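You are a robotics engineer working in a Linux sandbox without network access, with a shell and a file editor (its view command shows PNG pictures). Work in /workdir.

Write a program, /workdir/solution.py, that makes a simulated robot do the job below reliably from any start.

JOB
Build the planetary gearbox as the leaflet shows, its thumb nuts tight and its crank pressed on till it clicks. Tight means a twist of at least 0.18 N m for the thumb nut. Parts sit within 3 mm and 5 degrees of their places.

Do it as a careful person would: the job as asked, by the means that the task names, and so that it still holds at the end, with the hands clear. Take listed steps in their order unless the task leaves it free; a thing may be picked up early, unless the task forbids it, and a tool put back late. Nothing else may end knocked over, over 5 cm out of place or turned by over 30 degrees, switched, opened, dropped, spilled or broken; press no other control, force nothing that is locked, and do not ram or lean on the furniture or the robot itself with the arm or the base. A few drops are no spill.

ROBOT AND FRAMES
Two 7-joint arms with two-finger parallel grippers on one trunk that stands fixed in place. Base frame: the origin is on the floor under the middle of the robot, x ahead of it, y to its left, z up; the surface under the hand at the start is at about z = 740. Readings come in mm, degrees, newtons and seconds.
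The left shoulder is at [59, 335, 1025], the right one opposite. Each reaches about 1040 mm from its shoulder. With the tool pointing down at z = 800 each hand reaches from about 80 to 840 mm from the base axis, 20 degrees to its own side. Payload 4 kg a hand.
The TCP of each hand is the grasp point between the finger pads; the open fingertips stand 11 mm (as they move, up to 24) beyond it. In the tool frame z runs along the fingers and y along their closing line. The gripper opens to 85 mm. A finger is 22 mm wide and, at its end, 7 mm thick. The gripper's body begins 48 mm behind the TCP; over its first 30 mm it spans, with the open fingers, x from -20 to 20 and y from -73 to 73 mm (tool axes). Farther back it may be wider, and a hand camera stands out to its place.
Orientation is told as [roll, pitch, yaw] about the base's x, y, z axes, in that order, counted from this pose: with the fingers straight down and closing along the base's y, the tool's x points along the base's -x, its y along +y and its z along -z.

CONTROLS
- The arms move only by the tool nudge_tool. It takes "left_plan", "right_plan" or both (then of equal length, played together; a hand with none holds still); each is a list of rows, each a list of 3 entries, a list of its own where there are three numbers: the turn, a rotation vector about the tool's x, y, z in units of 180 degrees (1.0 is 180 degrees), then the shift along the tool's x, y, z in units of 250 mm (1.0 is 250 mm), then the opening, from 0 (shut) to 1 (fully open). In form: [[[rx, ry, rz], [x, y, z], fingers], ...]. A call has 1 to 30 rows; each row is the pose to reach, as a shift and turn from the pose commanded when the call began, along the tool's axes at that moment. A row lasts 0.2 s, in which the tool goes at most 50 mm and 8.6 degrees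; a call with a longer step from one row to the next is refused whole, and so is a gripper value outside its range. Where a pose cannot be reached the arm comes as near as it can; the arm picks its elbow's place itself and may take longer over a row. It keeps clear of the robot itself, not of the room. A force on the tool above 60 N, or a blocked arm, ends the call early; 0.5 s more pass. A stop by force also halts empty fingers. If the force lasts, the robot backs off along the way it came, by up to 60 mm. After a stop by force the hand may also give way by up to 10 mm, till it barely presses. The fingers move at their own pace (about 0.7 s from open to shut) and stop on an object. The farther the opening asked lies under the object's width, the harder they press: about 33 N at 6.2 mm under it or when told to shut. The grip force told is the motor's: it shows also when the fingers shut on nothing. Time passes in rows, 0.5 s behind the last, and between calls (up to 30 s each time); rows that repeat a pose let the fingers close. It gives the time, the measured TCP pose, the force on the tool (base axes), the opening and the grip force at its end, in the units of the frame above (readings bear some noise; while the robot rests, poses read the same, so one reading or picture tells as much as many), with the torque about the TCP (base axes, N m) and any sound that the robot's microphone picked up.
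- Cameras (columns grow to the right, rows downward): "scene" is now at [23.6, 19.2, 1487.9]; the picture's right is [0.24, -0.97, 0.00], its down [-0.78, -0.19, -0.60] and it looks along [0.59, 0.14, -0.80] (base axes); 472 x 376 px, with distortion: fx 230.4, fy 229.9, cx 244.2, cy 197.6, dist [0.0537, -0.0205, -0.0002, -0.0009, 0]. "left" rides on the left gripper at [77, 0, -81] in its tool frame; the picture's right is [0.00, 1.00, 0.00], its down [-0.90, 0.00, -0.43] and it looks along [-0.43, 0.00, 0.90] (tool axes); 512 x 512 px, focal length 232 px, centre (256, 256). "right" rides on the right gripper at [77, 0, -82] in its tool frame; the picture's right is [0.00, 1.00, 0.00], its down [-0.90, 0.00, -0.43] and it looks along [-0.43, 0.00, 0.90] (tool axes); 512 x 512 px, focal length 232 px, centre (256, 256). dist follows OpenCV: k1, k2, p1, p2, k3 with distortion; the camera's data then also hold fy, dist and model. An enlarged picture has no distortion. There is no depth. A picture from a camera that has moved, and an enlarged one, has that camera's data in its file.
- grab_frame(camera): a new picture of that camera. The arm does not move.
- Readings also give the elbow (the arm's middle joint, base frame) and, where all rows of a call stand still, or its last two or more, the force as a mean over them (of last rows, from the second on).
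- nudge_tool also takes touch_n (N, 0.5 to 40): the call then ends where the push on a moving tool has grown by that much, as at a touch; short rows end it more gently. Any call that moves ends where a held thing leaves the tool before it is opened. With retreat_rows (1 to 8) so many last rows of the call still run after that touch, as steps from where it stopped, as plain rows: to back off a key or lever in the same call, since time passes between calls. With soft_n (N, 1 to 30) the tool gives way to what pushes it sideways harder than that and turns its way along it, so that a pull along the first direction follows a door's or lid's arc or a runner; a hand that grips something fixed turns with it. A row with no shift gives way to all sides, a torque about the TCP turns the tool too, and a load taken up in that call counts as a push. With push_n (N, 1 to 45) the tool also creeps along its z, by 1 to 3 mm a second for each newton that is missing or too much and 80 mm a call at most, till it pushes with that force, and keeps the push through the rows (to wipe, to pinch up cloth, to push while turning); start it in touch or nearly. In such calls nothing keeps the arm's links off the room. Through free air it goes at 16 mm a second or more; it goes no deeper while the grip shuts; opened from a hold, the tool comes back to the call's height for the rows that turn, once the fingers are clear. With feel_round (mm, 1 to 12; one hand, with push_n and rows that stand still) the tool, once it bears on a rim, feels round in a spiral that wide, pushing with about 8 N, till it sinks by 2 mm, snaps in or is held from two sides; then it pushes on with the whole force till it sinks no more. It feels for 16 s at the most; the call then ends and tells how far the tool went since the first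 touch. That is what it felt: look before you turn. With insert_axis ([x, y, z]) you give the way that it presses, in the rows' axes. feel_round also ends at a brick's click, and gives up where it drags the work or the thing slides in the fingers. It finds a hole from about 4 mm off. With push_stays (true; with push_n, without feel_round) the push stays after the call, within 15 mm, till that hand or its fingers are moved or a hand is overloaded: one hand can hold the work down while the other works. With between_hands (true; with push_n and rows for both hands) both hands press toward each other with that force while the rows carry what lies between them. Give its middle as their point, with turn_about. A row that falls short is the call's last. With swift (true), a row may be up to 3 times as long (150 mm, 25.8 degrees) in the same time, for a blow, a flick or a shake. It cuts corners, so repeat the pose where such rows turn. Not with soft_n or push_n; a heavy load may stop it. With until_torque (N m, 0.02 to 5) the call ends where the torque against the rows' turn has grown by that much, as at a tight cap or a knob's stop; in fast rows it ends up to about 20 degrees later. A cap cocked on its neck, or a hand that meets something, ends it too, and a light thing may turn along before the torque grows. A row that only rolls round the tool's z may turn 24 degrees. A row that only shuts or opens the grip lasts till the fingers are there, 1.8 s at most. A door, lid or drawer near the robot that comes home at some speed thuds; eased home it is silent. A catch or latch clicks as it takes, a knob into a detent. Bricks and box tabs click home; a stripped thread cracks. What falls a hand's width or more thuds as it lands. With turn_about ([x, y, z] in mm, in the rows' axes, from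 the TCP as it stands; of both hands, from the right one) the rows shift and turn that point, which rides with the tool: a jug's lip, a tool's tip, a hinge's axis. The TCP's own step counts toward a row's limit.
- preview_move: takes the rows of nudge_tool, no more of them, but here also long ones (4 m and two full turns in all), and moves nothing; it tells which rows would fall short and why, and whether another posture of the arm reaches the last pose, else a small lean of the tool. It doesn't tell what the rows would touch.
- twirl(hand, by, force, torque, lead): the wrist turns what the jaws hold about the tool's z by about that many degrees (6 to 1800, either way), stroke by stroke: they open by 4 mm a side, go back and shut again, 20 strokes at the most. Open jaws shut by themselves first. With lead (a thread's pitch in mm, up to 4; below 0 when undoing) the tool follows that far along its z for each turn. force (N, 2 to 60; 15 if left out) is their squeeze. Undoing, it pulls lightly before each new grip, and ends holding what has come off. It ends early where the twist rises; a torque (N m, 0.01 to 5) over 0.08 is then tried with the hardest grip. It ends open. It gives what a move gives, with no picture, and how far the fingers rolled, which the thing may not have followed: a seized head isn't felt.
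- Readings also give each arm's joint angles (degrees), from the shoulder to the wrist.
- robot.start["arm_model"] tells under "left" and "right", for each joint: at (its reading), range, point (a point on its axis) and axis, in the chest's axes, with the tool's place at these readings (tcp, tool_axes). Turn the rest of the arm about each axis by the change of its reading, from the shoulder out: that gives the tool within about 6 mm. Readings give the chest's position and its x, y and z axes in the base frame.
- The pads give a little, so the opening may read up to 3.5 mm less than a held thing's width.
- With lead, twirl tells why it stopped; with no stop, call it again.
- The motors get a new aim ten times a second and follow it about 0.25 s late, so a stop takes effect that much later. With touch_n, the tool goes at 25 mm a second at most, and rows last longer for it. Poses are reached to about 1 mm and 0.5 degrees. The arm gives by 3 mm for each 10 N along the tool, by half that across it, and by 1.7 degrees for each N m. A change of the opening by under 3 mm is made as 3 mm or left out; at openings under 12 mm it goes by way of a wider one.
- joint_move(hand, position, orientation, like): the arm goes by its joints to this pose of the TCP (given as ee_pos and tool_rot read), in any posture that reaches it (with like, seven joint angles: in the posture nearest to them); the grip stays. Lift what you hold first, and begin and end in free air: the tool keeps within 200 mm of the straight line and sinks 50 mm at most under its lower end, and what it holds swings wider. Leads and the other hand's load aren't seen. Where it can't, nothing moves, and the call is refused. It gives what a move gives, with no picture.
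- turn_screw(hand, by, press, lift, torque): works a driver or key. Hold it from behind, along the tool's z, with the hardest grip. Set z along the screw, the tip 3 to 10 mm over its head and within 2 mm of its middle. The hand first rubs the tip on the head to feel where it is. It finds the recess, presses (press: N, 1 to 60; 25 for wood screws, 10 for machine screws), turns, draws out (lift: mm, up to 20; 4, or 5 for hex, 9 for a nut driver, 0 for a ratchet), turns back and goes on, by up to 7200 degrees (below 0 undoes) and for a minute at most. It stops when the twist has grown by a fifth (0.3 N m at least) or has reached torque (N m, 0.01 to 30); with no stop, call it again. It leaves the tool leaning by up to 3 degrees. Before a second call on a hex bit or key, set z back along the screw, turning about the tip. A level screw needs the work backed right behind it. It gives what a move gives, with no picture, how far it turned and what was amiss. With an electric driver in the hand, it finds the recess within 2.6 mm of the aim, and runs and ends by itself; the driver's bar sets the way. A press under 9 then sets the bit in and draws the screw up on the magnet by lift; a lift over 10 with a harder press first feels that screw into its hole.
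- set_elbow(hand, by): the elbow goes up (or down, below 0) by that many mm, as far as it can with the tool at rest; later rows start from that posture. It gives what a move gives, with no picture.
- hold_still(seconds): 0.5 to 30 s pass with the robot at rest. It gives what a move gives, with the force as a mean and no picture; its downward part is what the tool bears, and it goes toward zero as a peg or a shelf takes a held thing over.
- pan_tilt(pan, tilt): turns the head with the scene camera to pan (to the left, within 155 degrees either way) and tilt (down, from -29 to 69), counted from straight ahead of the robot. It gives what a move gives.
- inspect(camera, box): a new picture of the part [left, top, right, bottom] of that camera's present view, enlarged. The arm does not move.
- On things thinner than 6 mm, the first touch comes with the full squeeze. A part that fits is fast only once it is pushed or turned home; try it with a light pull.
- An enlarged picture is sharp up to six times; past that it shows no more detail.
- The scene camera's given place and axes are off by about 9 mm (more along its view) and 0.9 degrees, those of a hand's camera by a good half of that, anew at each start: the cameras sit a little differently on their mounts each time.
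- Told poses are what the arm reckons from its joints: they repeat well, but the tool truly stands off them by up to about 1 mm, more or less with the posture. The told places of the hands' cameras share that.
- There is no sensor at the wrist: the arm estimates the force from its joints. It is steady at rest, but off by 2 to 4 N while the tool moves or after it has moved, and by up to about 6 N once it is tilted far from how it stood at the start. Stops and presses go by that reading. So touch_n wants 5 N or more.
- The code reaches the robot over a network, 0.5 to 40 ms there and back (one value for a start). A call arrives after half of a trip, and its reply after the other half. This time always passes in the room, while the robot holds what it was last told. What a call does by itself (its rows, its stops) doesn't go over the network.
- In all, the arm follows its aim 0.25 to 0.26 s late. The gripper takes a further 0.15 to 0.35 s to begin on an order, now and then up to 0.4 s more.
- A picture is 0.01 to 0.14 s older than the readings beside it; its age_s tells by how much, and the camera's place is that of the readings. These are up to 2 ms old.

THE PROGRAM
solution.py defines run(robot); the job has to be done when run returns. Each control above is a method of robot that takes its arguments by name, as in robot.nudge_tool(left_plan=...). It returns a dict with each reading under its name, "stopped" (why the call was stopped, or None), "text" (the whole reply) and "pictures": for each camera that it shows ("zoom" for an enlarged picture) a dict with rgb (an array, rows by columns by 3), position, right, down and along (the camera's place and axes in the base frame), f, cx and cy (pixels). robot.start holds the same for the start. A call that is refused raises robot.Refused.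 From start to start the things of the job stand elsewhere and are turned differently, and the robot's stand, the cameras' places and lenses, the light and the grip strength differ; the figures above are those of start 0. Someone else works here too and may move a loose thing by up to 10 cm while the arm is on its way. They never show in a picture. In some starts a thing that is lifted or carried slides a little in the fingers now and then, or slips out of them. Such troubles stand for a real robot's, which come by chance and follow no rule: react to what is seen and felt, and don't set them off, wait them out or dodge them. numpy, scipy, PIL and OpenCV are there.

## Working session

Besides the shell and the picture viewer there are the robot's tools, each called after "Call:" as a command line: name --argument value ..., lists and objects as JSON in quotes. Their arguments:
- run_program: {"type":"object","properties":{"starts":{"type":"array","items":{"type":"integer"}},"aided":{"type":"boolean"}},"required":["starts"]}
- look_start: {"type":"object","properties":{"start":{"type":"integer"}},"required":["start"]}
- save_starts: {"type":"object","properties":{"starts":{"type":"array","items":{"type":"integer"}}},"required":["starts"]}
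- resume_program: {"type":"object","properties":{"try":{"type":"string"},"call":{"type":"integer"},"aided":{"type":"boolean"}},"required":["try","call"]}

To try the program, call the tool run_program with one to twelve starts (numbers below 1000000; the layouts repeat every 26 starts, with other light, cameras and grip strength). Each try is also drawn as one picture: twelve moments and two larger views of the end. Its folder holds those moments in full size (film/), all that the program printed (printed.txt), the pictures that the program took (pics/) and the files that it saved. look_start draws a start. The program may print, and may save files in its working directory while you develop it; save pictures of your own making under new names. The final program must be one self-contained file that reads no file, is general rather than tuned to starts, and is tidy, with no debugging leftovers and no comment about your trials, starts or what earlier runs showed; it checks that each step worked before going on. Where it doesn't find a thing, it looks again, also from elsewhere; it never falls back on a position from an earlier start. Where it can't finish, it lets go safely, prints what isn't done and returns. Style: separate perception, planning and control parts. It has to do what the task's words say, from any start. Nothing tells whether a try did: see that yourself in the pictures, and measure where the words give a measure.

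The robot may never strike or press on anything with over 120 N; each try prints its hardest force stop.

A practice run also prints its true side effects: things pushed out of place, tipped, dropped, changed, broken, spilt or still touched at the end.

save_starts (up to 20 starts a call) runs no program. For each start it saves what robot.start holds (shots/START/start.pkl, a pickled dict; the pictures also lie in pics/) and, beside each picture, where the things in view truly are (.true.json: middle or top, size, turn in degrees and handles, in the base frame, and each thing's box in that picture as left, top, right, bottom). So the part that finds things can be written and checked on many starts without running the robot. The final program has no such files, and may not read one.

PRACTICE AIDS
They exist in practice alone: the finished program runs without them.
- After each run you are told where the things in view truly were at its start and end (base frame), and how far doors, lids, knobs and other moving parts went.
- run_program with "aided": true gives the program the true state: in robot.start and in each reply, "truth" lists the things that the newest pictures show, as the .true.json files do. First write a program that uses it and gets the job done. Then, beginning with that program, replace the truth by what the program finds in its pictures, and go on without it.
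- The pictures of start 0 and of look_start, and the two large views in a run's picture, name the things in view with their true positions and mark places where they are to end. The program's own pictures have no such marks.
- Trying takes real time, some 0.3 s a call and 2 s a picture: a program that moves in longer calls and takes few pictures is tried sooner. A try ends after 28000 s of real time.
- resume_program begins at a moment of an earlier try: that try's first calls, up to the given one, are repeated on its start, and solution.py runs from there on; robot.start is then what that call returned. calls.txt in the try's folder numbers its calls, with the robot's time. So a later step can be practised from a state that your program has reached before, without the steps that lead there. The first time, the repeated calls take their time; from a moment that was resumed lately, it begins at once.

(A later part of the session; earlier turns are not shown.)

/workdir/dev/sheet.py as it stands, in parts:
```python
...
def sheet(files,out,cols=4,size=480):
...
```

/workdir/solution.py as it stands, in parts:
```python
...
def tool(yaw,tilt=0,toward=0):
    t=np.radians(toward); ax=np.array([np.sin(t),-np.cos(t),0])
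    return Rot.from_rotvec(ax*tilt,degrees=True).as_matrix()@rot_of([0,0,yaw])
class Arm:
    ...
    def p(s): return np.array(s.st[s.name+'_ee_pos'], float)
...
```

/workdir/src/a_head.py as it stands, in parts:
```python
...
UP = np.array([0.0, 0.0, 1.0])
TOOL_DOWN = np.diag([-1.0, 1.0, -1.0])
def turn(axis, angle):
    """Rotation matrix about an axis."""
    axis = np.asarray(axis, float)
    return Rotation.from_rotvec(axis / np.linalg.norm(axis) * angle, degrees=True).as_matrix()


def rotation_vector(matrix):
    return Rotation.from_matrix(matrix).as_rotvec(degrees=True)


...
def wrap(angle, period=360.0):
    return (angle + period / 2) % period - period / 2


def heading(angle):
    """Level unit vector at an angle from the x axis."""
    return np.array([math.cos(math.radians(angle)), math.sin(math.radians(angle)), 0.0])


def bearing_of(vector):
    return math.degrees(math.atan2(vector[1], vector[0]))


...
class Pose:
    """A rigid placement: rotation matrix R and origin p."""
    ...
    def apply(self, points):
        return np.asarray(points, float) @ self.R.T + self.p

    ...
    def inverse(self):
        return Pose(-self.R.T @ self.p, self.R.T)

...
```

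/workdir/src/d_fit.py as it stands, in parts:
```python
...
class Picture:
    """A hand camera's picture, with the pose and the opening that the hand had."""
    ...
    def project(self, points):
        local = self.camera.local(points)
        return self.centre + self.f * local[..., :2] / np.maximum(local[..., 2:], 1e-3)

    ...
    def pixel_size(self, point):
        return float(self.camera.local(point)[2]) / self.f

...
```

View /workdir/pics/sheet.png

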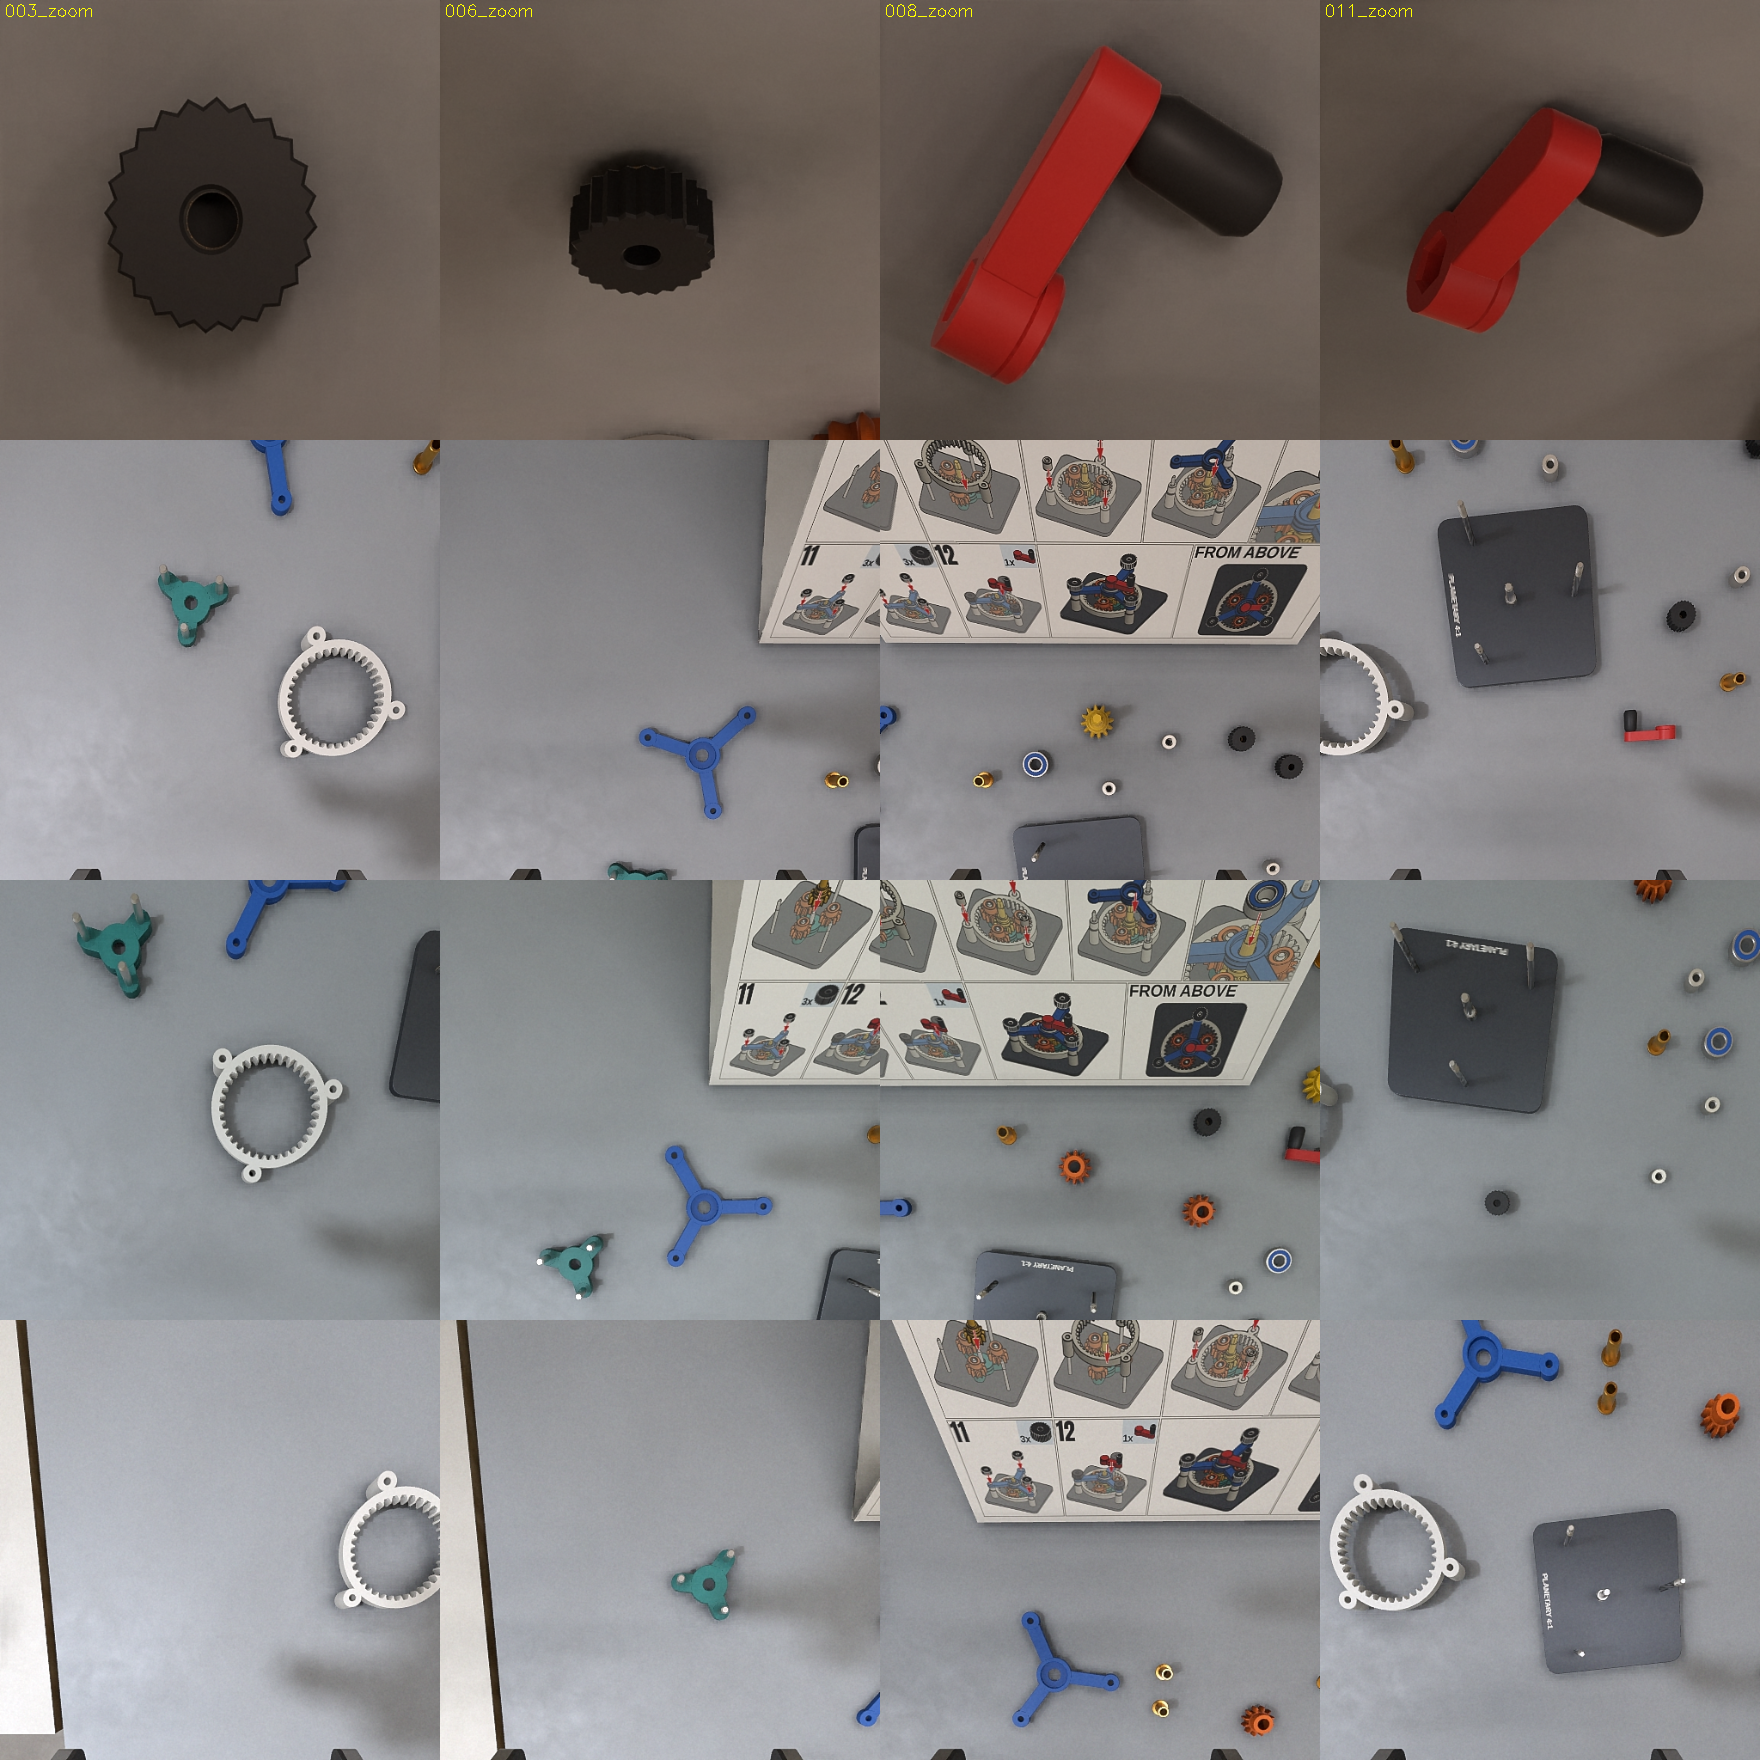

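```bash
cd /workdir; python3 - <<'E'
import json,glob,pickle,numpy as np,math
for s in range(13):
    d=json.load(open(f'shots/{s}/pics/000_scene.true.json'))
    st=pickle.load(open(f'shots/{s}/start.pkl','rb'))
    for t in d['things']:
        if t['name']=='gearbox base':
            a=math.radians(t['yaw']); c=np.array(t['centre'][:2])-8*np.array([-math.sin(a),math.cos(a)])
            posts=[c+62*np.array([math.cos(a+math.radians(k)),math.sin(a+math.radians(k))]) for k in (90,210,330)]
            m=st['arm_model']
            print(s,c.round(),t['yaw'],'L',[round(np.linalg.norm(p-[59,335])) for p in [c]+posts],'R',[round(np.linalg.norm(p-[59,-335])) for p in [c]+posts],st['chest position'])
print(json.dumps(m['left'],default=lambda a:a.tolist()))
print([k for k in st])
E
```

```text
0 [589. 185.] -95.0 L [551, 612, 513, 534] R [742, 784, 765, 681] [0.1, 0.1, 1024.8]
1 [476.  68.] -4.0 L [496, 469, 466, 557] R [580, 628, 522, 596] [-0.0, 0.1, 1024.8]
2 [566. 159.] -174.0 L [537, 566, 575, 475] R [708, 671, 769, 687] [-0.0, -0.1, 1024.9]
3 [584. 163.] 173.0 L [552, 568, 601, 494] R [724, 677, 782, 716] [-0.0, 0.2, 1025.0]
4 [590. 194.] 83.0 L [549, 488, 589, 576] R [750, 713, 729, 811] [0.1, -0.1, 1024.8]
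5 [570.  94.] -86.0 L [565, 620, 513, 567] R [668, 719, 677, 611] [0.0, 0.2, 1024.7]
6 [651. 185.] -87.0 L [611, 670, 567, 600] R [788, 837, 799, 730] [-0.1, 0.1, 1024.8]
7 [419. 197.] -162.0 L [385, 427, 412, 324] R [642, 606, 703, 621] [-0.2, -0.1, 1025.0]
8 [678.  59.] 74.0 L [678, 616, 717, 703] R [733, 694, 716, 794] [-0.1, 0.0, 1024.7]
9 [603. 123.] -91.0 L [584, 642, 538, 577] R [711, 759, 726, 653] [-0.1, 0.1, 1024.8]
10 [456.  62.] -174.0 L [482, 524, 506, 421] R [562, 525, 623, 542] [-0.0, -0.1, 1025.1]
11 [638. 132.] -80.0 L [614, 669, 561, 616] R [744, 799, 745, 691] [-0.0, 0.1, 1024.8]
12 [620. 226.] 87.0 L [572, 510, 612, 598] R [793, 753, 776, 854] [-0.1, 0.1, 1024.8]
{"at": [41.82, 24.37, 66.86, 83.98, -22.37, 86.21, -155.43], "range": [[-175.0, 175.0], [-126.0, 126.0], [-175.0, 175.0], [2.0, 145.0], [-175.0, 175.0], [-117.0, 117.0], [-175.0, 175.0]], "point": [[60.0, 330.0, -128.4], [63.6, 334.0, 0.0], [132.5, 280.9, 191.6], [199.5, 217.5, 380.8], [391.0, 298.7, 364.7], [487.2, 342.5, 357.8], [487.3, 342.3, 190.3]], "axis": [[0.0, 0.0, -1.0], [0.6669, 0.7452, 0.0], [0.3075, -0.2752, 0.9109], [-0.3622, 0.8514, 0.3795], [0.9073, 0.4153, -0.0657], [-0.4162, 0.9093, -0.0003], [0.0005, -0.0001, -1.0]], "slides": [false, false, false, false, false, false, false], "tcp": [487.4, 342.3, 48.3], "tool_axes": [[-1.0, -0.0005, -0.0005], [-0.0005, 1.0, -0.0001], [0.0005, -0.0001, -1.0]]}
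['stopped', 'text', 'clock', 'left_ee_pos', 'left_tool_rot', 'left_contact_force', 'left_torque', 'left_width', 'left_finger_force', 'left_joint angles', 'left_elbow', 'right_ee_pos', 'right_tool_rot', 'right_contact_force', 'right_torque', 'right_width', 'right_finger_force', 'right_joint angles', 'right_elbow', 'chest position', 'chest axes', 'head pan, tilt', 'pictures', 'arm_model']
```

```bash
cd /workdir; cat > src/g_control.py <<'E'

# ======================================================================================
# Control: one arm, its gripper and its camera
# ======================================================================================

class Arm:
    FULL_OPENING = 85.0
    STEP, TURN_STEP = 45.0, 8.0

    def __init__(self, robot, side):
        self.robot, self.side = robot, side
        start = robot.start
        self.shoulder = np.asarray(start["chest position"]) + \
            np.asarray(start["arm_model"][side]["point"][1]) @ np.asarray(start["chest axes"])
        self.shoulder[:2] += np.subtract(*np.asarray(start["arm_model"][side]["point"])[:2, :2])
        self.read(start)
        self.opening = self.width
        camera = start["pictures"][side]
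        axes = np.array([camera["right"], camera["down"], camera["along"]], float).T
        self.mount = self.pose.inverse() @ Pose(camera["position"], Rotation.from_matrix(axes).as_matrix())
        self.lens = camera

    def read(self, reply):
        turned = Rotation.from_euler("xyz", reply[self.side + "_tool_rot"], degrees=True).as_matrix()
        self.pose = Pose(reply[self.side + "_ee_pos"], turned @ TOOL_DOWN)
        self.width = float(reply[self.side + "_width"])
        self.force = np.asarray(reply[self.side + "_contact_force"], float)
        self.reply = reply
        return reply

    def follow(self, poses, **options):
        """Goes through the poses, one a row; returns why it was stopped, or None."""
        for first in range(0, len(poses), 30):
            here = self.pose.inverse()
            fingers = min(self.opening / self.FULL_OPENING, 1.0)
            rows = [[(rotation_vector(step.R) / 180).tolist(), (step.p / 250).tolist(), fingers]
                    for step in (here @ pose for pose in poses[first:first + 30])]
            if self.read(self.robot.nudge_tool(**{self.side + "_plan": rows}, **options))["stopped"]:
                return self.reply["stopped"]
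        return None

    def twist(self, pose):
        """How far the wrist is rolled from having the camera point away from the shoulder."""
        wrist = pose.apply([0, 0, -WRIST_LENGTH])
        return wrap(split_attitude(pose.R)[0] - bearing_of(wrist - self.shoulder))

    def line(self, start, goal, step=STEP):
        """Poses on the straight way, rolling the wrist through the middle of its range."""
        (facing, tilt), (end_facing, end_tilt) = split_attitude(start.R), split_attitude(goal.R)
        swing = wrap(end_facing - facing)
        swing += 360 * round((self.twist(goal) - self.twist(start) - swing) / 360)
        count = math.ceil(max(np.linalg.norm(goal.p - start.p) / step,
                              (abs(swing) + np.linalg.norm(end_tilt - tilt)) / self.TURN_STEP, 1))
        return [Pose(start.p + share * (goal.p - start.p), attitude(facing + share * swing, tilt + share * (end_tilt - tilt)))
                for share in np.arange(1, count + 1) / count]

    def move(self, *poses, **options):
        path = [self.pose]
        for pose in poses:
            path += self.line(path[-1], pose)
        return self.follow(path[1:], **options)

    def set_fingers(self, opening):
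        self.opening = opening
        self.follow([self.pose] * 2)

    def unwind(self, pose):
        """Goes by the joints to a pose, in the posture with the elbow up and the wrist unrolled."""
        angles = Rotation.from_matrix(pose.R @ TOOL_DOWN).as_euler("xyz", degrees=True)
        self.read(self.robot.joint_move(hand=self.side, position=pose.p.tolist(), orientation=angles.tolist(),
                                        like=[0, 20, 0, 90, 0, 70, 0]))

    def picture(self, box):
        data = self.robot.inspect(camera=self.side, box=[int(edge) for edge in box])["pictures"]["zoom"]
        return Picture(data, self, self.pose, self.width)

    def picture_of(self, points, margin=4.0):
        """An enlarged picture that holds the given points, with a margin in mm."""
        whole = Picture(self.lens, self, self.pose, self.width)
        pixels = whole.project(points)
        low, high = np.clip(pixels.min(0), 0, whole.size), np.clip(pixels.max(0), 0, whole.size)
        side = (high - low).max() + 2 * margin / whole.pixel_size(np.mean(points, axis=0))
        side = round(np.clip(side, whole.size[0] / 6 + 1, whole.size[0]))
        corner = np.clip(np.round((low + high - side) / 2), 0, whole.size - side)
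        return self.picture([*corner, *(corner + side)])
E
cat >> src/a_head.py <<'E'


def attitude(facing, tilt=(0.0, 0.0, 0.0)):
    """Tool axes with the camera's side facing one way, and the fingers tilted by a level rotation vector."""
    return Rotation.from_rotvec(tilt, degrees=True).as_matrix() @ turn(UP, facing + 180) @ TOOL_DOWN


def split_attitude(axes):
    """The facing and the tilt that attitude() takes to give these tool axes."""
    axis = np.cross(-UP, axes[:, 2])
    sine = np.linalg.norm(axis)
    tilt = axis / max(sine, 1e-9) * math.degrees(math.atan2(sine, -axes[2, 2]))
    return bearing_of(Rotation.from_rotvec(-tilt, degrees=True).apply(axes[:, 0])), tilt


def tilt_toward(direction, angle):
    """The tilt that swings the fingertips toward a direction."""
    return heading(direction - 90) * angle
E
cat > dev/x1.py <<'E'
import pickle
WRIST_LENGTH=309.5
np.set_printoptions(precision=1,suppress=True)
def run(robot):
    L,R=Arm(robot,'left'),Arm(robot,'right'); out=[]
    def keep(tag,p): out.append((tag,p.arm.side,dict(rgb=p.rgb,f=p.f,cx=p.centre[0]+.5,cy=p.centre[1]+.5),p.tool.p,p.tool.R,p.opening))
    R.unwind(Pose([330,-480,1020],attitude(-30))); L.unwind(Pose([330,480,1020],attitude(30)))
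    print(L.shoulder,L.reply['left_joint angles'],R.reply['right_joint angles'])
    def view(a,P,facing,off,tilt=(0,0,0)):
        Rt=attitude(facing,tilt); s=a.move(Pose(np.array(P,float)+off-Rt@a.mount.p,Rt))
        if s: print(s)
    found={}
    for a,sts in ((R,((420,-210),(720,-210))),(L,((420,450),(720,450),(720,130),(420,130)))):
        for x,y in sts:
            view(a,[x,y,740],0,[0,0,370],tilt_toward(0,15)); p=a.picture([106,0,406,300]); keep('survey',p)
            print(a.side,a.pose.p,a.reply[a.side+'_joint angles'])
        if a is R: R.move(Pose([330,-480,1020],attitude(-30)))
    S=robot.start['pictures']['scene']
    hand=[]
    P=np.array([430,60,1130.]); d=P-S['position']; d/=np.linalg.norm(d); z=np.cross(d,UP); z/=np.linalg.norm(z)
    for x,ops in ((d,(85,40,15)),(np.cross(z,d),(15,))):
        M=np.array([x,np.cross(z,x),z]).T
        L.unwind(Pose(P,M))
        for w in ops:
            L.set_fingers(w)
            q=L.pose.apply([0,0,-70])-S['position']; u=S['cx']+S['f']*(q@S['right'])/(q@S['along']); v=S['cy']+S['f']*(q@S['down'])/(q@S['along'])
            c=robot.inspect(camera='scene',box=[int(u-60),int(v-60),int(u-60)+120,int(v-60)+120])['pictures']['zoom']
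            hand.append((c,L.pose.p,L.pose.R,L.width))
    L.unwind(Pose([400,300,1000],attitude(0)))
    for w in (85,60,40,25,12):
        L.set_fingers(w); keep('fingers',L.picture([56,112,456,512]))
    pickle.dump(dict(out=out,hand=hand,mount={a.side:(a.mount.p,a.mount.R) for a in (L,R)}),open('data.pkl','wb'))
E
cat src/a_head.py src/b_solids.py src/d_fit.py src/g_control.py dev/x1.py > solution.py
```

```text
(no output)
```

Call:
run_program --starts '[11,4,10,3]'

```text
start 11: the program ran to its end; ended at 60 s after 36 calls; force stops 0; side effects: none; picture: runs/010_start11/film.png
truly, at the start (base frame, mm): gearbox base middle [646.0, 133.0, 772.0], turned -80.0 degrees; large bearing middle [511.0, 173.0, 744.0], turned 68.0 degrees; large bearing middle [655.0, 10.0, 744.0], turned -173.0 degrees; planet carrier middle [602.0, 520.0, 758.0], turned 92.0 degrees; brass bush middle [711.0, -29.0, 751.0], turned 179.0 degrees; planet gear middle [527.0, -141.0, 750.0], turned -132.0 degrees; brass bush middle [467.0, -142.0, 751.0], turned -145.0 degrees; planet gear middle [752.0, -173.0, 750.0], turned 126.0 degrees; brass bush middle [773.0, 178.0, 751.0], turned -148.0 degrees; planet gear middle [694.0, -275.0, 750.0], turned -44.0 degrees; sun gear middle [486.0, 99.0, 764.0], turned 178.0 degrees; ring gear middle [601.0, 350.0, 754.0], turned -98.0 degrees; spacer middle [669.0, -52.0, 746.0], turned -21.0 degrees; spacer middle [460.0, 187.0, 746.0], turned 52.0 degrees; spacer middle [689.0, -213.0, 746.0], turned 63.0 degrees; top bridge middle [786.0, 330.0, 744.0], turned -70.0 degrees
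truly, at the end (base frame, mm): gearbox base middle [646.0, 133.0, 772.0], turned -80.0 degrees; large bearing middle [511.0, 173.0, 744.0], turned 68.0 degrees; large bearing middle [655.0, 10.0, 744.0], turned -173.0 degrees; planet carrier middle [602.0, 520.0, 758.0], turned 92.0 degrees; brass bush middle [711.0, -29.0, 751.0], turned 179.0 degrees; planet gear middle [527.0, -141.0, 750.0], turned -132.0 degrees; brass bush middle [467.0, -142.0, 751.0], turned -145.0 degrees; planet gear middle [752.0, -173.0, 750.0], turned 126.0 degrees; brass bush middle [773.0, 178.0, 751.0], turned -148.0 degrees; planet gear middle [694.0, -275.0, 750.0], turned -44.0 degrees; sun gear middle [486.0, 99.0, 764.0], turned 178.0 degrees; ring gear middle [601.0, 350.0, 754.0], turned -98.0 degrees; spacer middle [669.0, -52.0, 746.0], turned -21.0 degrees; spacer middle [460.0, 187.0, 746.0], turned 52.0 degrees; spacer middle [689.0, -213.0, 746.0], turned 63.0 degrees; top bridge middle [786.0, 330.0, 744.0], turned -70.0 degrees
[  60.   330.1 1024.8] [-27.3, 2.3, 2.0, 109.3, -0.1, 68.5, -0.4] [-27.1, 2.3, 2.0, 109.3, 0.2, 68.4, -0.7]
right [ 366.9 -209.8 1012.5] [-2.9, -3.5, -28.1, 118.0, 5.7, 51.7, -28.5]
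right [ 666.7 -211.  1013.2] [0.6, 35.5, -23.0, 67.6, 19.5, 65.6, -24.1]
left [ 366.   450.6 1010.4] [-26.1, -3.8, 2.0, 119.3, -8.6, 51.5, 32.5]
left [ 667.   449.2 1010.6] [-13.3, 33.8, -0.6, 68.1, -3.3, 63.8, 13.9]
left [ 666.   130.5 1011.2] [21.9, 36.5, 2.0, 63.4, 4.9, 65.7, -21.9]
left [ 365.4  130.9 1011. ] [38.5, 2.2, -2.9, 113.3, 12.5, 53.4, -47.9]

start 4: the program ran to its end; ended at 62 s after 36 calls; force stops 0; side effects: none; picture: runs/010_start4/film.png
truly, at the start (base frame, mm): gearbox base middle [582.0, 195.0, 772.0], turned 83.0 degrees; large bearing middle [650.0, -64.0, 744.0], turned 35.0 degrees; large bearing middle [568.0, -45.0, 744.0], turned 57.0 degrees; planet carrier middle [640.0, 539.0, 758.0], turned -75.0 degrees; brass bush middle [567.0, 13.0, 751.0], turned -83.0 degrees; planet gear middle [749.0, 156.0, 750.0], turned -123.0 degrees; brass bush middle [781.0, 225.0, 751.0], turned 156.0 degrees; planet gear middle [638.0, -141.0, 750.0], turned 172.0 degrees; brass bush middle [943.0, -84.0, 751.0], turned 135.0 degrees; planet gear middle [704.0, 25.0, 750.0], turned 33.0 degrees; sun gear middle [829.0, -91.0, 764.0], turned 138.0 degrees; ring gear middle [495.0, 404.0, 754.0], turned 76.0 degrees; spacer middle [621.0, -17.0, 746.0], turned -131.0 degrees; spacer middle [509.0, -42.0, 746.0], turned 162.0 degrees; spacer middle [440.0, 7.0, 746.0], turned 89.0 degrees; top bridge middle [707.0, 387.0, 744.0], turned -179.0 degrees
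truly, at the end (base frame, mm): gearbox base middle [582.0, 195.0, 772.0], turned 83.0 degrees; large bearing middle [650.0, -64.0, 744.0], turned 35.0 degrees; large bearing middle [568.0, -45.0, 744.0], turned 57.0 degrees; planet carrier middle [640.0, 539.0, 758.0], turned -75.0 degrees; brass bush middle [567.0, 13.0, 751.0], turned -83.0 degrees; planet gear middle [749.0, 156.0, 750.0], turned -123.0 degrees; brass bush middle [781.0, 225.0, 751.0], turned 156.0 degrees; planet gear middle [638.0, -141.0, 750.0], turned 172.0 degrees; planet gear middle [704.0, 25.0, 750.0], turned 33.0 degrees; sun gear middle [829.0, -91.0, 764.0], turned 138.0 degrees; ring gear middle [495.0, 404.0, 754.0], turned 76.0 degrees; spacer middle [621.0, -17.0, 746.0], turned -131.0 degrees; spacer middle [509.0, -42.0, 746.0], turned 162.0 degrees; spacer middle [440.0, 7.0, 746.0], turned 89.0 degrees; top bridge middle [707.0, 387.0, 744.0], turned -179.0 degrees; thumb nut middle [413.0, 174.0, 747.0], turned -53.0 degrees
[  60.   329.9 1024.8] [-28.8, 2.3, 0.4, 109.2, 0.2, 68.6, -0.9] [-23.0, 2.1, 6.7, 109.5, -0.5, 68.5, 0.1]
right [ 367.4 -211.9 1010.6] [1.6, -3.3, -24.1, 118.4, 6.9, 51.5, -29.7]
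right [ 666.7 -209.  1011.7] [2.6, 35.1, -19.5, 67.9, 17.3, 64.8, -23.1]
left [ 366.8  449.8 1011. ] [-27.8, -3.9, 0.8, 119.4, -9.4, 51.5, 33.8]
left [ 667.5  451.3 1008.1] [-14.0, 34.1, -1.5, 68.0, -3.0, 63.6, 14.0]
left [ 668.2  131.5 1010.4] [21.5, 37.1, 1.5, 62.3, 5.3, 66.6, -22.2]
left [ 366.9  131.8 1010.6] [37.5, 2.4, -3.3, 113.2, 12.0, 53.4, -46.7]

start 10: the program ran to its end; ended at 66 s after 36 calls; force stops 0; side effects: none; picture: runs/010_start10/film.png
truly, at the start (base frame, mm): gearbox base middle [457.0, 54.0, 772.0], turned -174.0 degrees; large bearing middle [376.0, -132.0, 744.0], turned -100.0 degrees; large bearing middle [708.0, -227.0, 744.0], turned -90.0 degrees; planet carrier middle [774.0, 391.0, 758.0], turned 56.0 degrees; planet gear middle [628.0, -202.0, 750.0], turned -13.0 degrees; brass bush middle [635.0, 60.0, 751.0], turned -129.0 degrees; planet gear middle [548.0, -162.0, 750.0], turned 128.0 degrees; brass bush middle [676.0, 58.0, 751.0], turned 98.0 degrees; planet gear middle [621.0, -47.0, 750.0], turned 136.0 degrees; sun gear middle [915.0, -219.0, 764.0], turned -29.0 degrees; ring gear middle [491.0, 278.0, 754.0], turned 46.0 degrees; spacer middle [655.0, -287.0, 746.0], turned -106.0 degrees; spacer middle [794.0, -219.0, 746.0], turned -60.0 degrees; spacer middle [553.0, -224.0, 746.0], turned 157.0 degrees; top bridge middle [688.0, 183.0, 744.0], turned -68.0 degrees; thumb nut middle [768.0, -139.0, 747.0], turned -174.0 degrees
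truly, at the end (base frame, mm): gearbox base middle [457.0, 54.0, 772.0], turned -174.0 degrees; large bearing middle [376.0, -132.0, 744.0], turned -100.0 degrees; large bearing middle [708.0, -227.0, 744.0], turned -90.0 degrees; planet carrier middle [774.0, 391.0, 758.0], turned 56.0 degrees; planet gear middle [628.0, -202.0, 750.0], turned -13.0 degrees; brass bush middle [635.0, 60.0, 751.0], turned -129.0 degrees; planet gear middle [548.0, -162.0, 750.0], turned 128.0 degrees; brass bush middle [676.0, 58.0, 751.0], turned 98.0 degrees; planet gear middle [621.0, -47.0, 750.0], turned 136.0 degrees; sun gear middle [915.0, -219.0, 764.0], turned -29.0 degrees; ring gear middle [491.0, 278.0, 754.0], turned 46.0 degrees; spacer middle [655.0, -287.0, 746.0], turned -106.0 degrees; spacer middle [553.0, -224.0, 746.0], turned 157.0 degrees; top bridge middle [688.0, 183.0, 744.0], turned -68.0 degrees; thumb nut middle [498.0, -256.0, 747.0], turned 49.0 degrees; thumb nut middle [775.0, -266.0, 747.0], turned -166.0 degrees
[  59.9  329.9 1025.1] [-24.0, 2.0, 5.5, 109.6, -0.1, 68.3, -0.3] [-28.5, 2.2, 0.8, 109.4, -0.1, 68.3, -0.7]
right [ 365.8 -209.7 1010.8] [-4.1, -3.4, -29.4, 118.3, 5.7, 51.5, -28.2]
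right [ 666.4 -210.8 1011.4] [0.0, 35.9, -24.1, 67.4, 20.2, 65.9, -24.4]
left [ 367.4  449.4 1010.6] [-22.6, -3.7, 5.0, 119.1, -8.3, 51.7, 31.6]
left [ 667.4  449.1 1011.9] [-9.4, 33.5, 6.6, 68.4, -8.3, 63.9, 17.1]
left [ 666.4  129.1 1009.7] [24.9, 37.0, 8.3, 62.7, -0.1, 66.5, -18.9]
left [ 368.3  129.4 1009.5] [44.6, 2.7, 3.8, 113.0, 11.8, 53.4, -46.9]

start 3: the program ran to its end; ended at 63 s after 36 calls; force stops 0; side effects: none; picture: runs/010_start3/film.png
truly, at the start (base frame, mm): gearbox base middle [583.0, 155.0, 772.0], turned 173.0 degrees; large bearing middle [846.0, -72.0, 744.0], turned -132.0 degrees; large bearing middle [707.0, 227.0, 744.0], turned -4.0 degrees; planet carrier middle [784.0, 530.0, 758.0], turned -95.0 degrees; brass bush middle [698.0, -274.0, 751.0], turned -19.0 degrees; planet gear middle [684.0, 32.0, 750.0], turned 120.0 degrees; brass bush middle [748.0, -196.0, 751.0], turned 53.0 degrees; planet gear middle [413.0, 158.0, 750.0], turned -14.0 degrees; brass bush middle [759.0, -112.0, 751.0], turned 171.0 degrees; planet gear middle [510.0, -192.0, 750.0], turned -99.0 degrees; sun gear middle [780.0, 182.0, 764.0], turned -148.0 degrees; ring gear middle [550.0, 377.0, 754.0], turned 72.0 degrees; spacer middle [694.0, -88.0, 746.0], turned -50.0 degrees; spacer middle [517.0, -120.0, 746.0], turned 169.0 degrees; spacer middle [630.0, -78.0, 746.0], turned 42.0 degrees; top bridge middle [714.0, 382.0, 744.0], turned -83.0 degrees
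truly, at the end (base frame, mm): gearbox base middle [583.0, 155.0, 772.0], turned 173.0 degrees; large bearing middle [846.0, -72.0, 744.0], turned -132.0 degrees; large bearing middle [707.0, 227.0, 744.0], turned -4.0 degrees; planet carrier middle [784.0, 530.0, 758.0], turned -95.0 degrees; brass bush middle [698.0, -274.0, 751.0], turned -19.0 degrees; planet gear middle [684.0, 32.0, 750.0], turned 120.0 degrees; brass bush middle [748.0, -196.0, 751.0], turned 53.0 degrees; planet gear middle [413.0, 158.0, 750.0], turned -14.0 degrees; brass bush middle [759.0, -112.0, 751.0], turned 171.0 degrees; planet gear middle [510.0, -192.0, 750.0], turned -99.0 degrees; sun gear middle [780.0, 182.0, 764.0], turned -148.0 degrees; ring gear middle [550.0, 377.0, 754.0], turned 72.0 degrees; spacer middle [694.0, -88.0, 746.0], turned -50.0 degrees; spacer middle [517.0, -120.0, 746.0], turned 169.0 degrees; spacer middle [630.0, -78.0, 746.0], turned 42.0 degrees; top bridge middle [714.0, 382.0, 744.0], turned -83.0 degrees
[  60.   330.2 1025. ] [-25.1, 2.1, 4.5, 109.6, -0.3, 68.3, -0.3] [-24.9, 2.2, 4.6, 109.4, -0.2, 68.5, -0.6]
right [ 365.9 -210.1 1010.9] [4.5, -3.6, -21.5, 118.7, 6.7, 51.2, -29.5]
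right [ 667.  -209.3 1012.2] [4.9, 34.8, -14.9, 67.4, 14.0, 64.9, -20.8]
left [ 367.9  449.9 1011.1] [-23.7, -3.7, 4.0, 119.1, -8.3, 51.7, 32.0]
left [ 667.2  449.3 1011. ] [-9.5, 33.5, 6.4, 68.5, -8.0, 63.7, 17.2]
left [ 668.2  131.2 1010.9] [24.4, 37.0, 7.9, 62.3, 0.0, 66.6, -18.5]
left [ 368.1  126.3 1010.6] [44.9, 2.9, 3.6, 112.6, 12.0, 53.8, -47.8]
```

```bash
cd /workdir; cat > dev/h1.py <<'E'
for f in ('src/a_head.py','src/b_solids.py','src/d_fit.py'): exec(open(f).read())
import pickle
d=pickle.load(open('runs/010_start11/data.pkl','rb'))
ims=[]
for i,(c,p,R,w) in enumerate(d['hand']):
    # rectify onto tool plane
    s=3.0; a,b=np.meshgrid(np.arange(-110,110,1/s),np.arange(-170,40,1/s))
    P=np.stack([a*(i==3),a*(i!=3),b],-1)@R.T+p-c['position']
    z=P@c['along']; u=c['cx']-.5+c['f']*(P@c['right'])/z; v=c['cy']-.5+c['f']*(P@c['down'])/z
    im=cv2.remap(c['rgb'][:,:,::-1],u.astype('f4'),v.astype('f4'),cv2.INTER_CUBIC)
    im=(255*(im/255)**.55).astype('u1').copy()
    for k in range(-100,101,20):
        cv2.line(im,(int((k+110)*s),0),(int((k+110)*s),629),(0,200,255),1); cv2.putText(im,str(k),(int((k+110)*s)+2,12),0,.4,(0,0,255))
    for k in range(-160,41,20):
        cv2.line(im,(0,int((k+170)*s)),(659,int((k+170)*s)),(0,200,255),1); cv2.putText(im,str(k),(0,int((k+170)*s)-2),0,.4,(0,0,255))
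    ims.append(im); print(w,np.linalg.norm(p-c['position']))
cv2.imwrite('pics/sheet.png',np.vstack([np.hstack(ims[:2]),np.hstack(ims[2:])]))
E
python3 dev/h1.py
```

```text
85.2 543.0290047502068
39.7 542.9529353452288
14.9 542.9529353452288
14.9 543.2796977616595
```

View /workdir/pics/sheet.png

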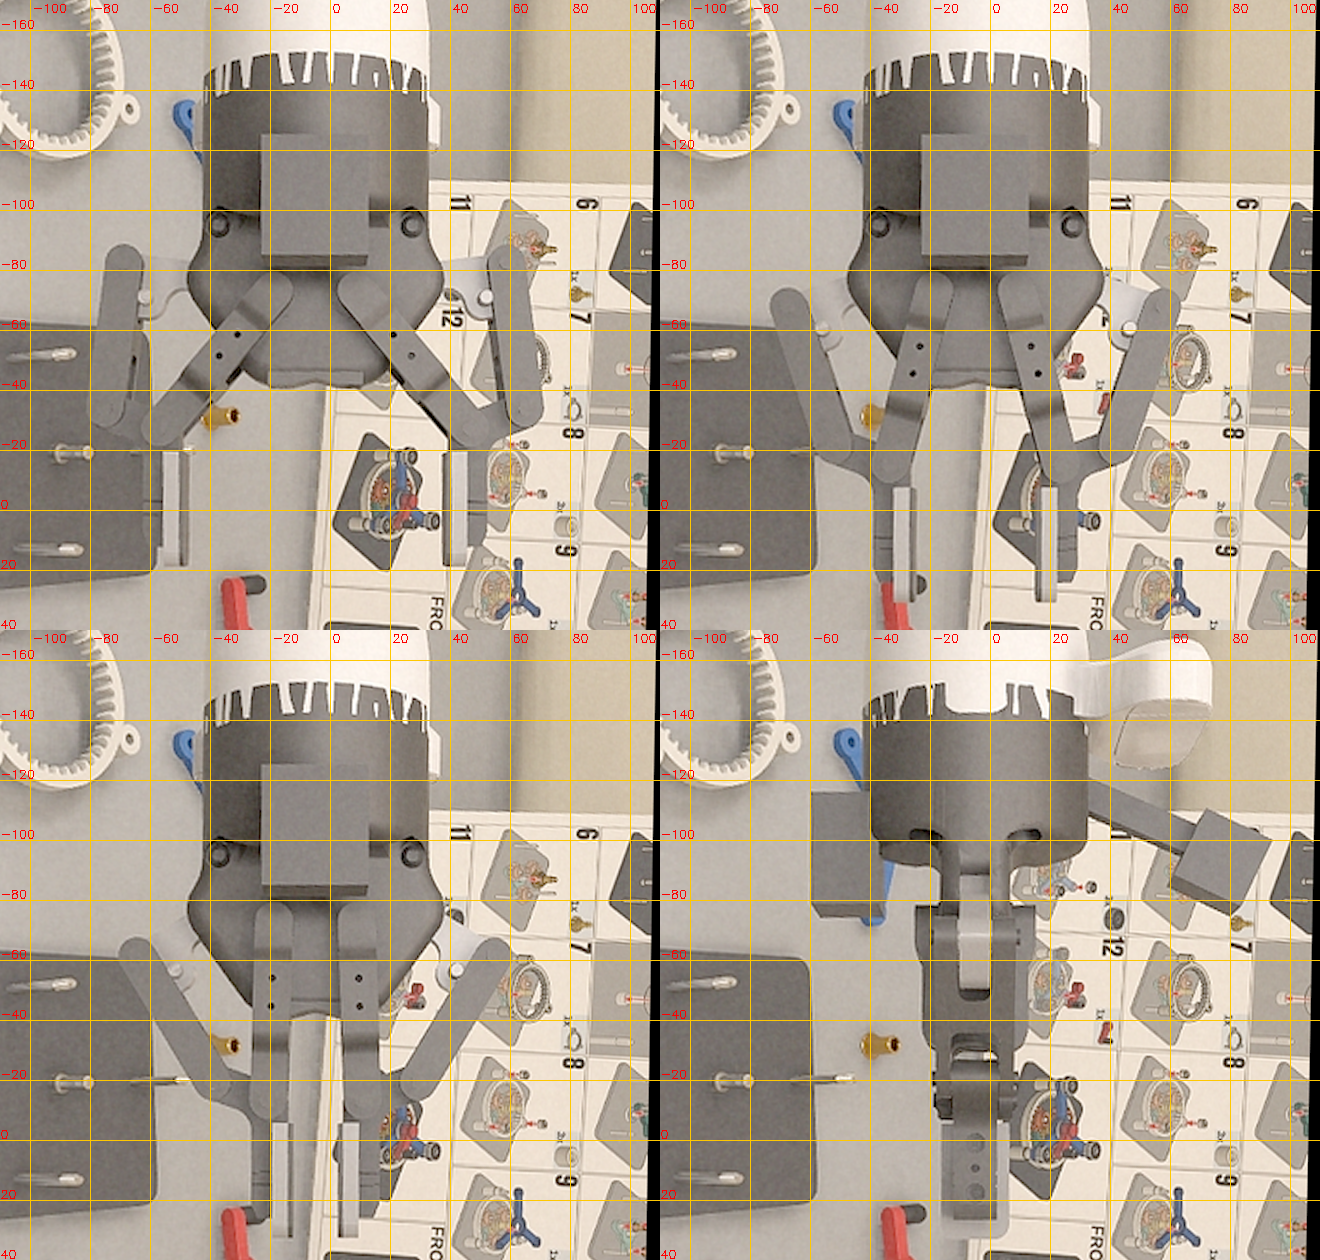

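```bash
cd /workdir
python3 - <<'E'
import pickle,cv2,numpy as np
ims=[]
for s in (11,4,10,3):
    d=pickle.load(open(f'runs/010_start{s}/data.pkl','rb'))['out']
    ims.append(np.vstack([o[2]['rgb'][:,:,::-1] for o in (d[1],d[0])]))
cv2.imwrite('pics/sheet.png',np.hstack(ims))
E
```

```text
(no output)
```

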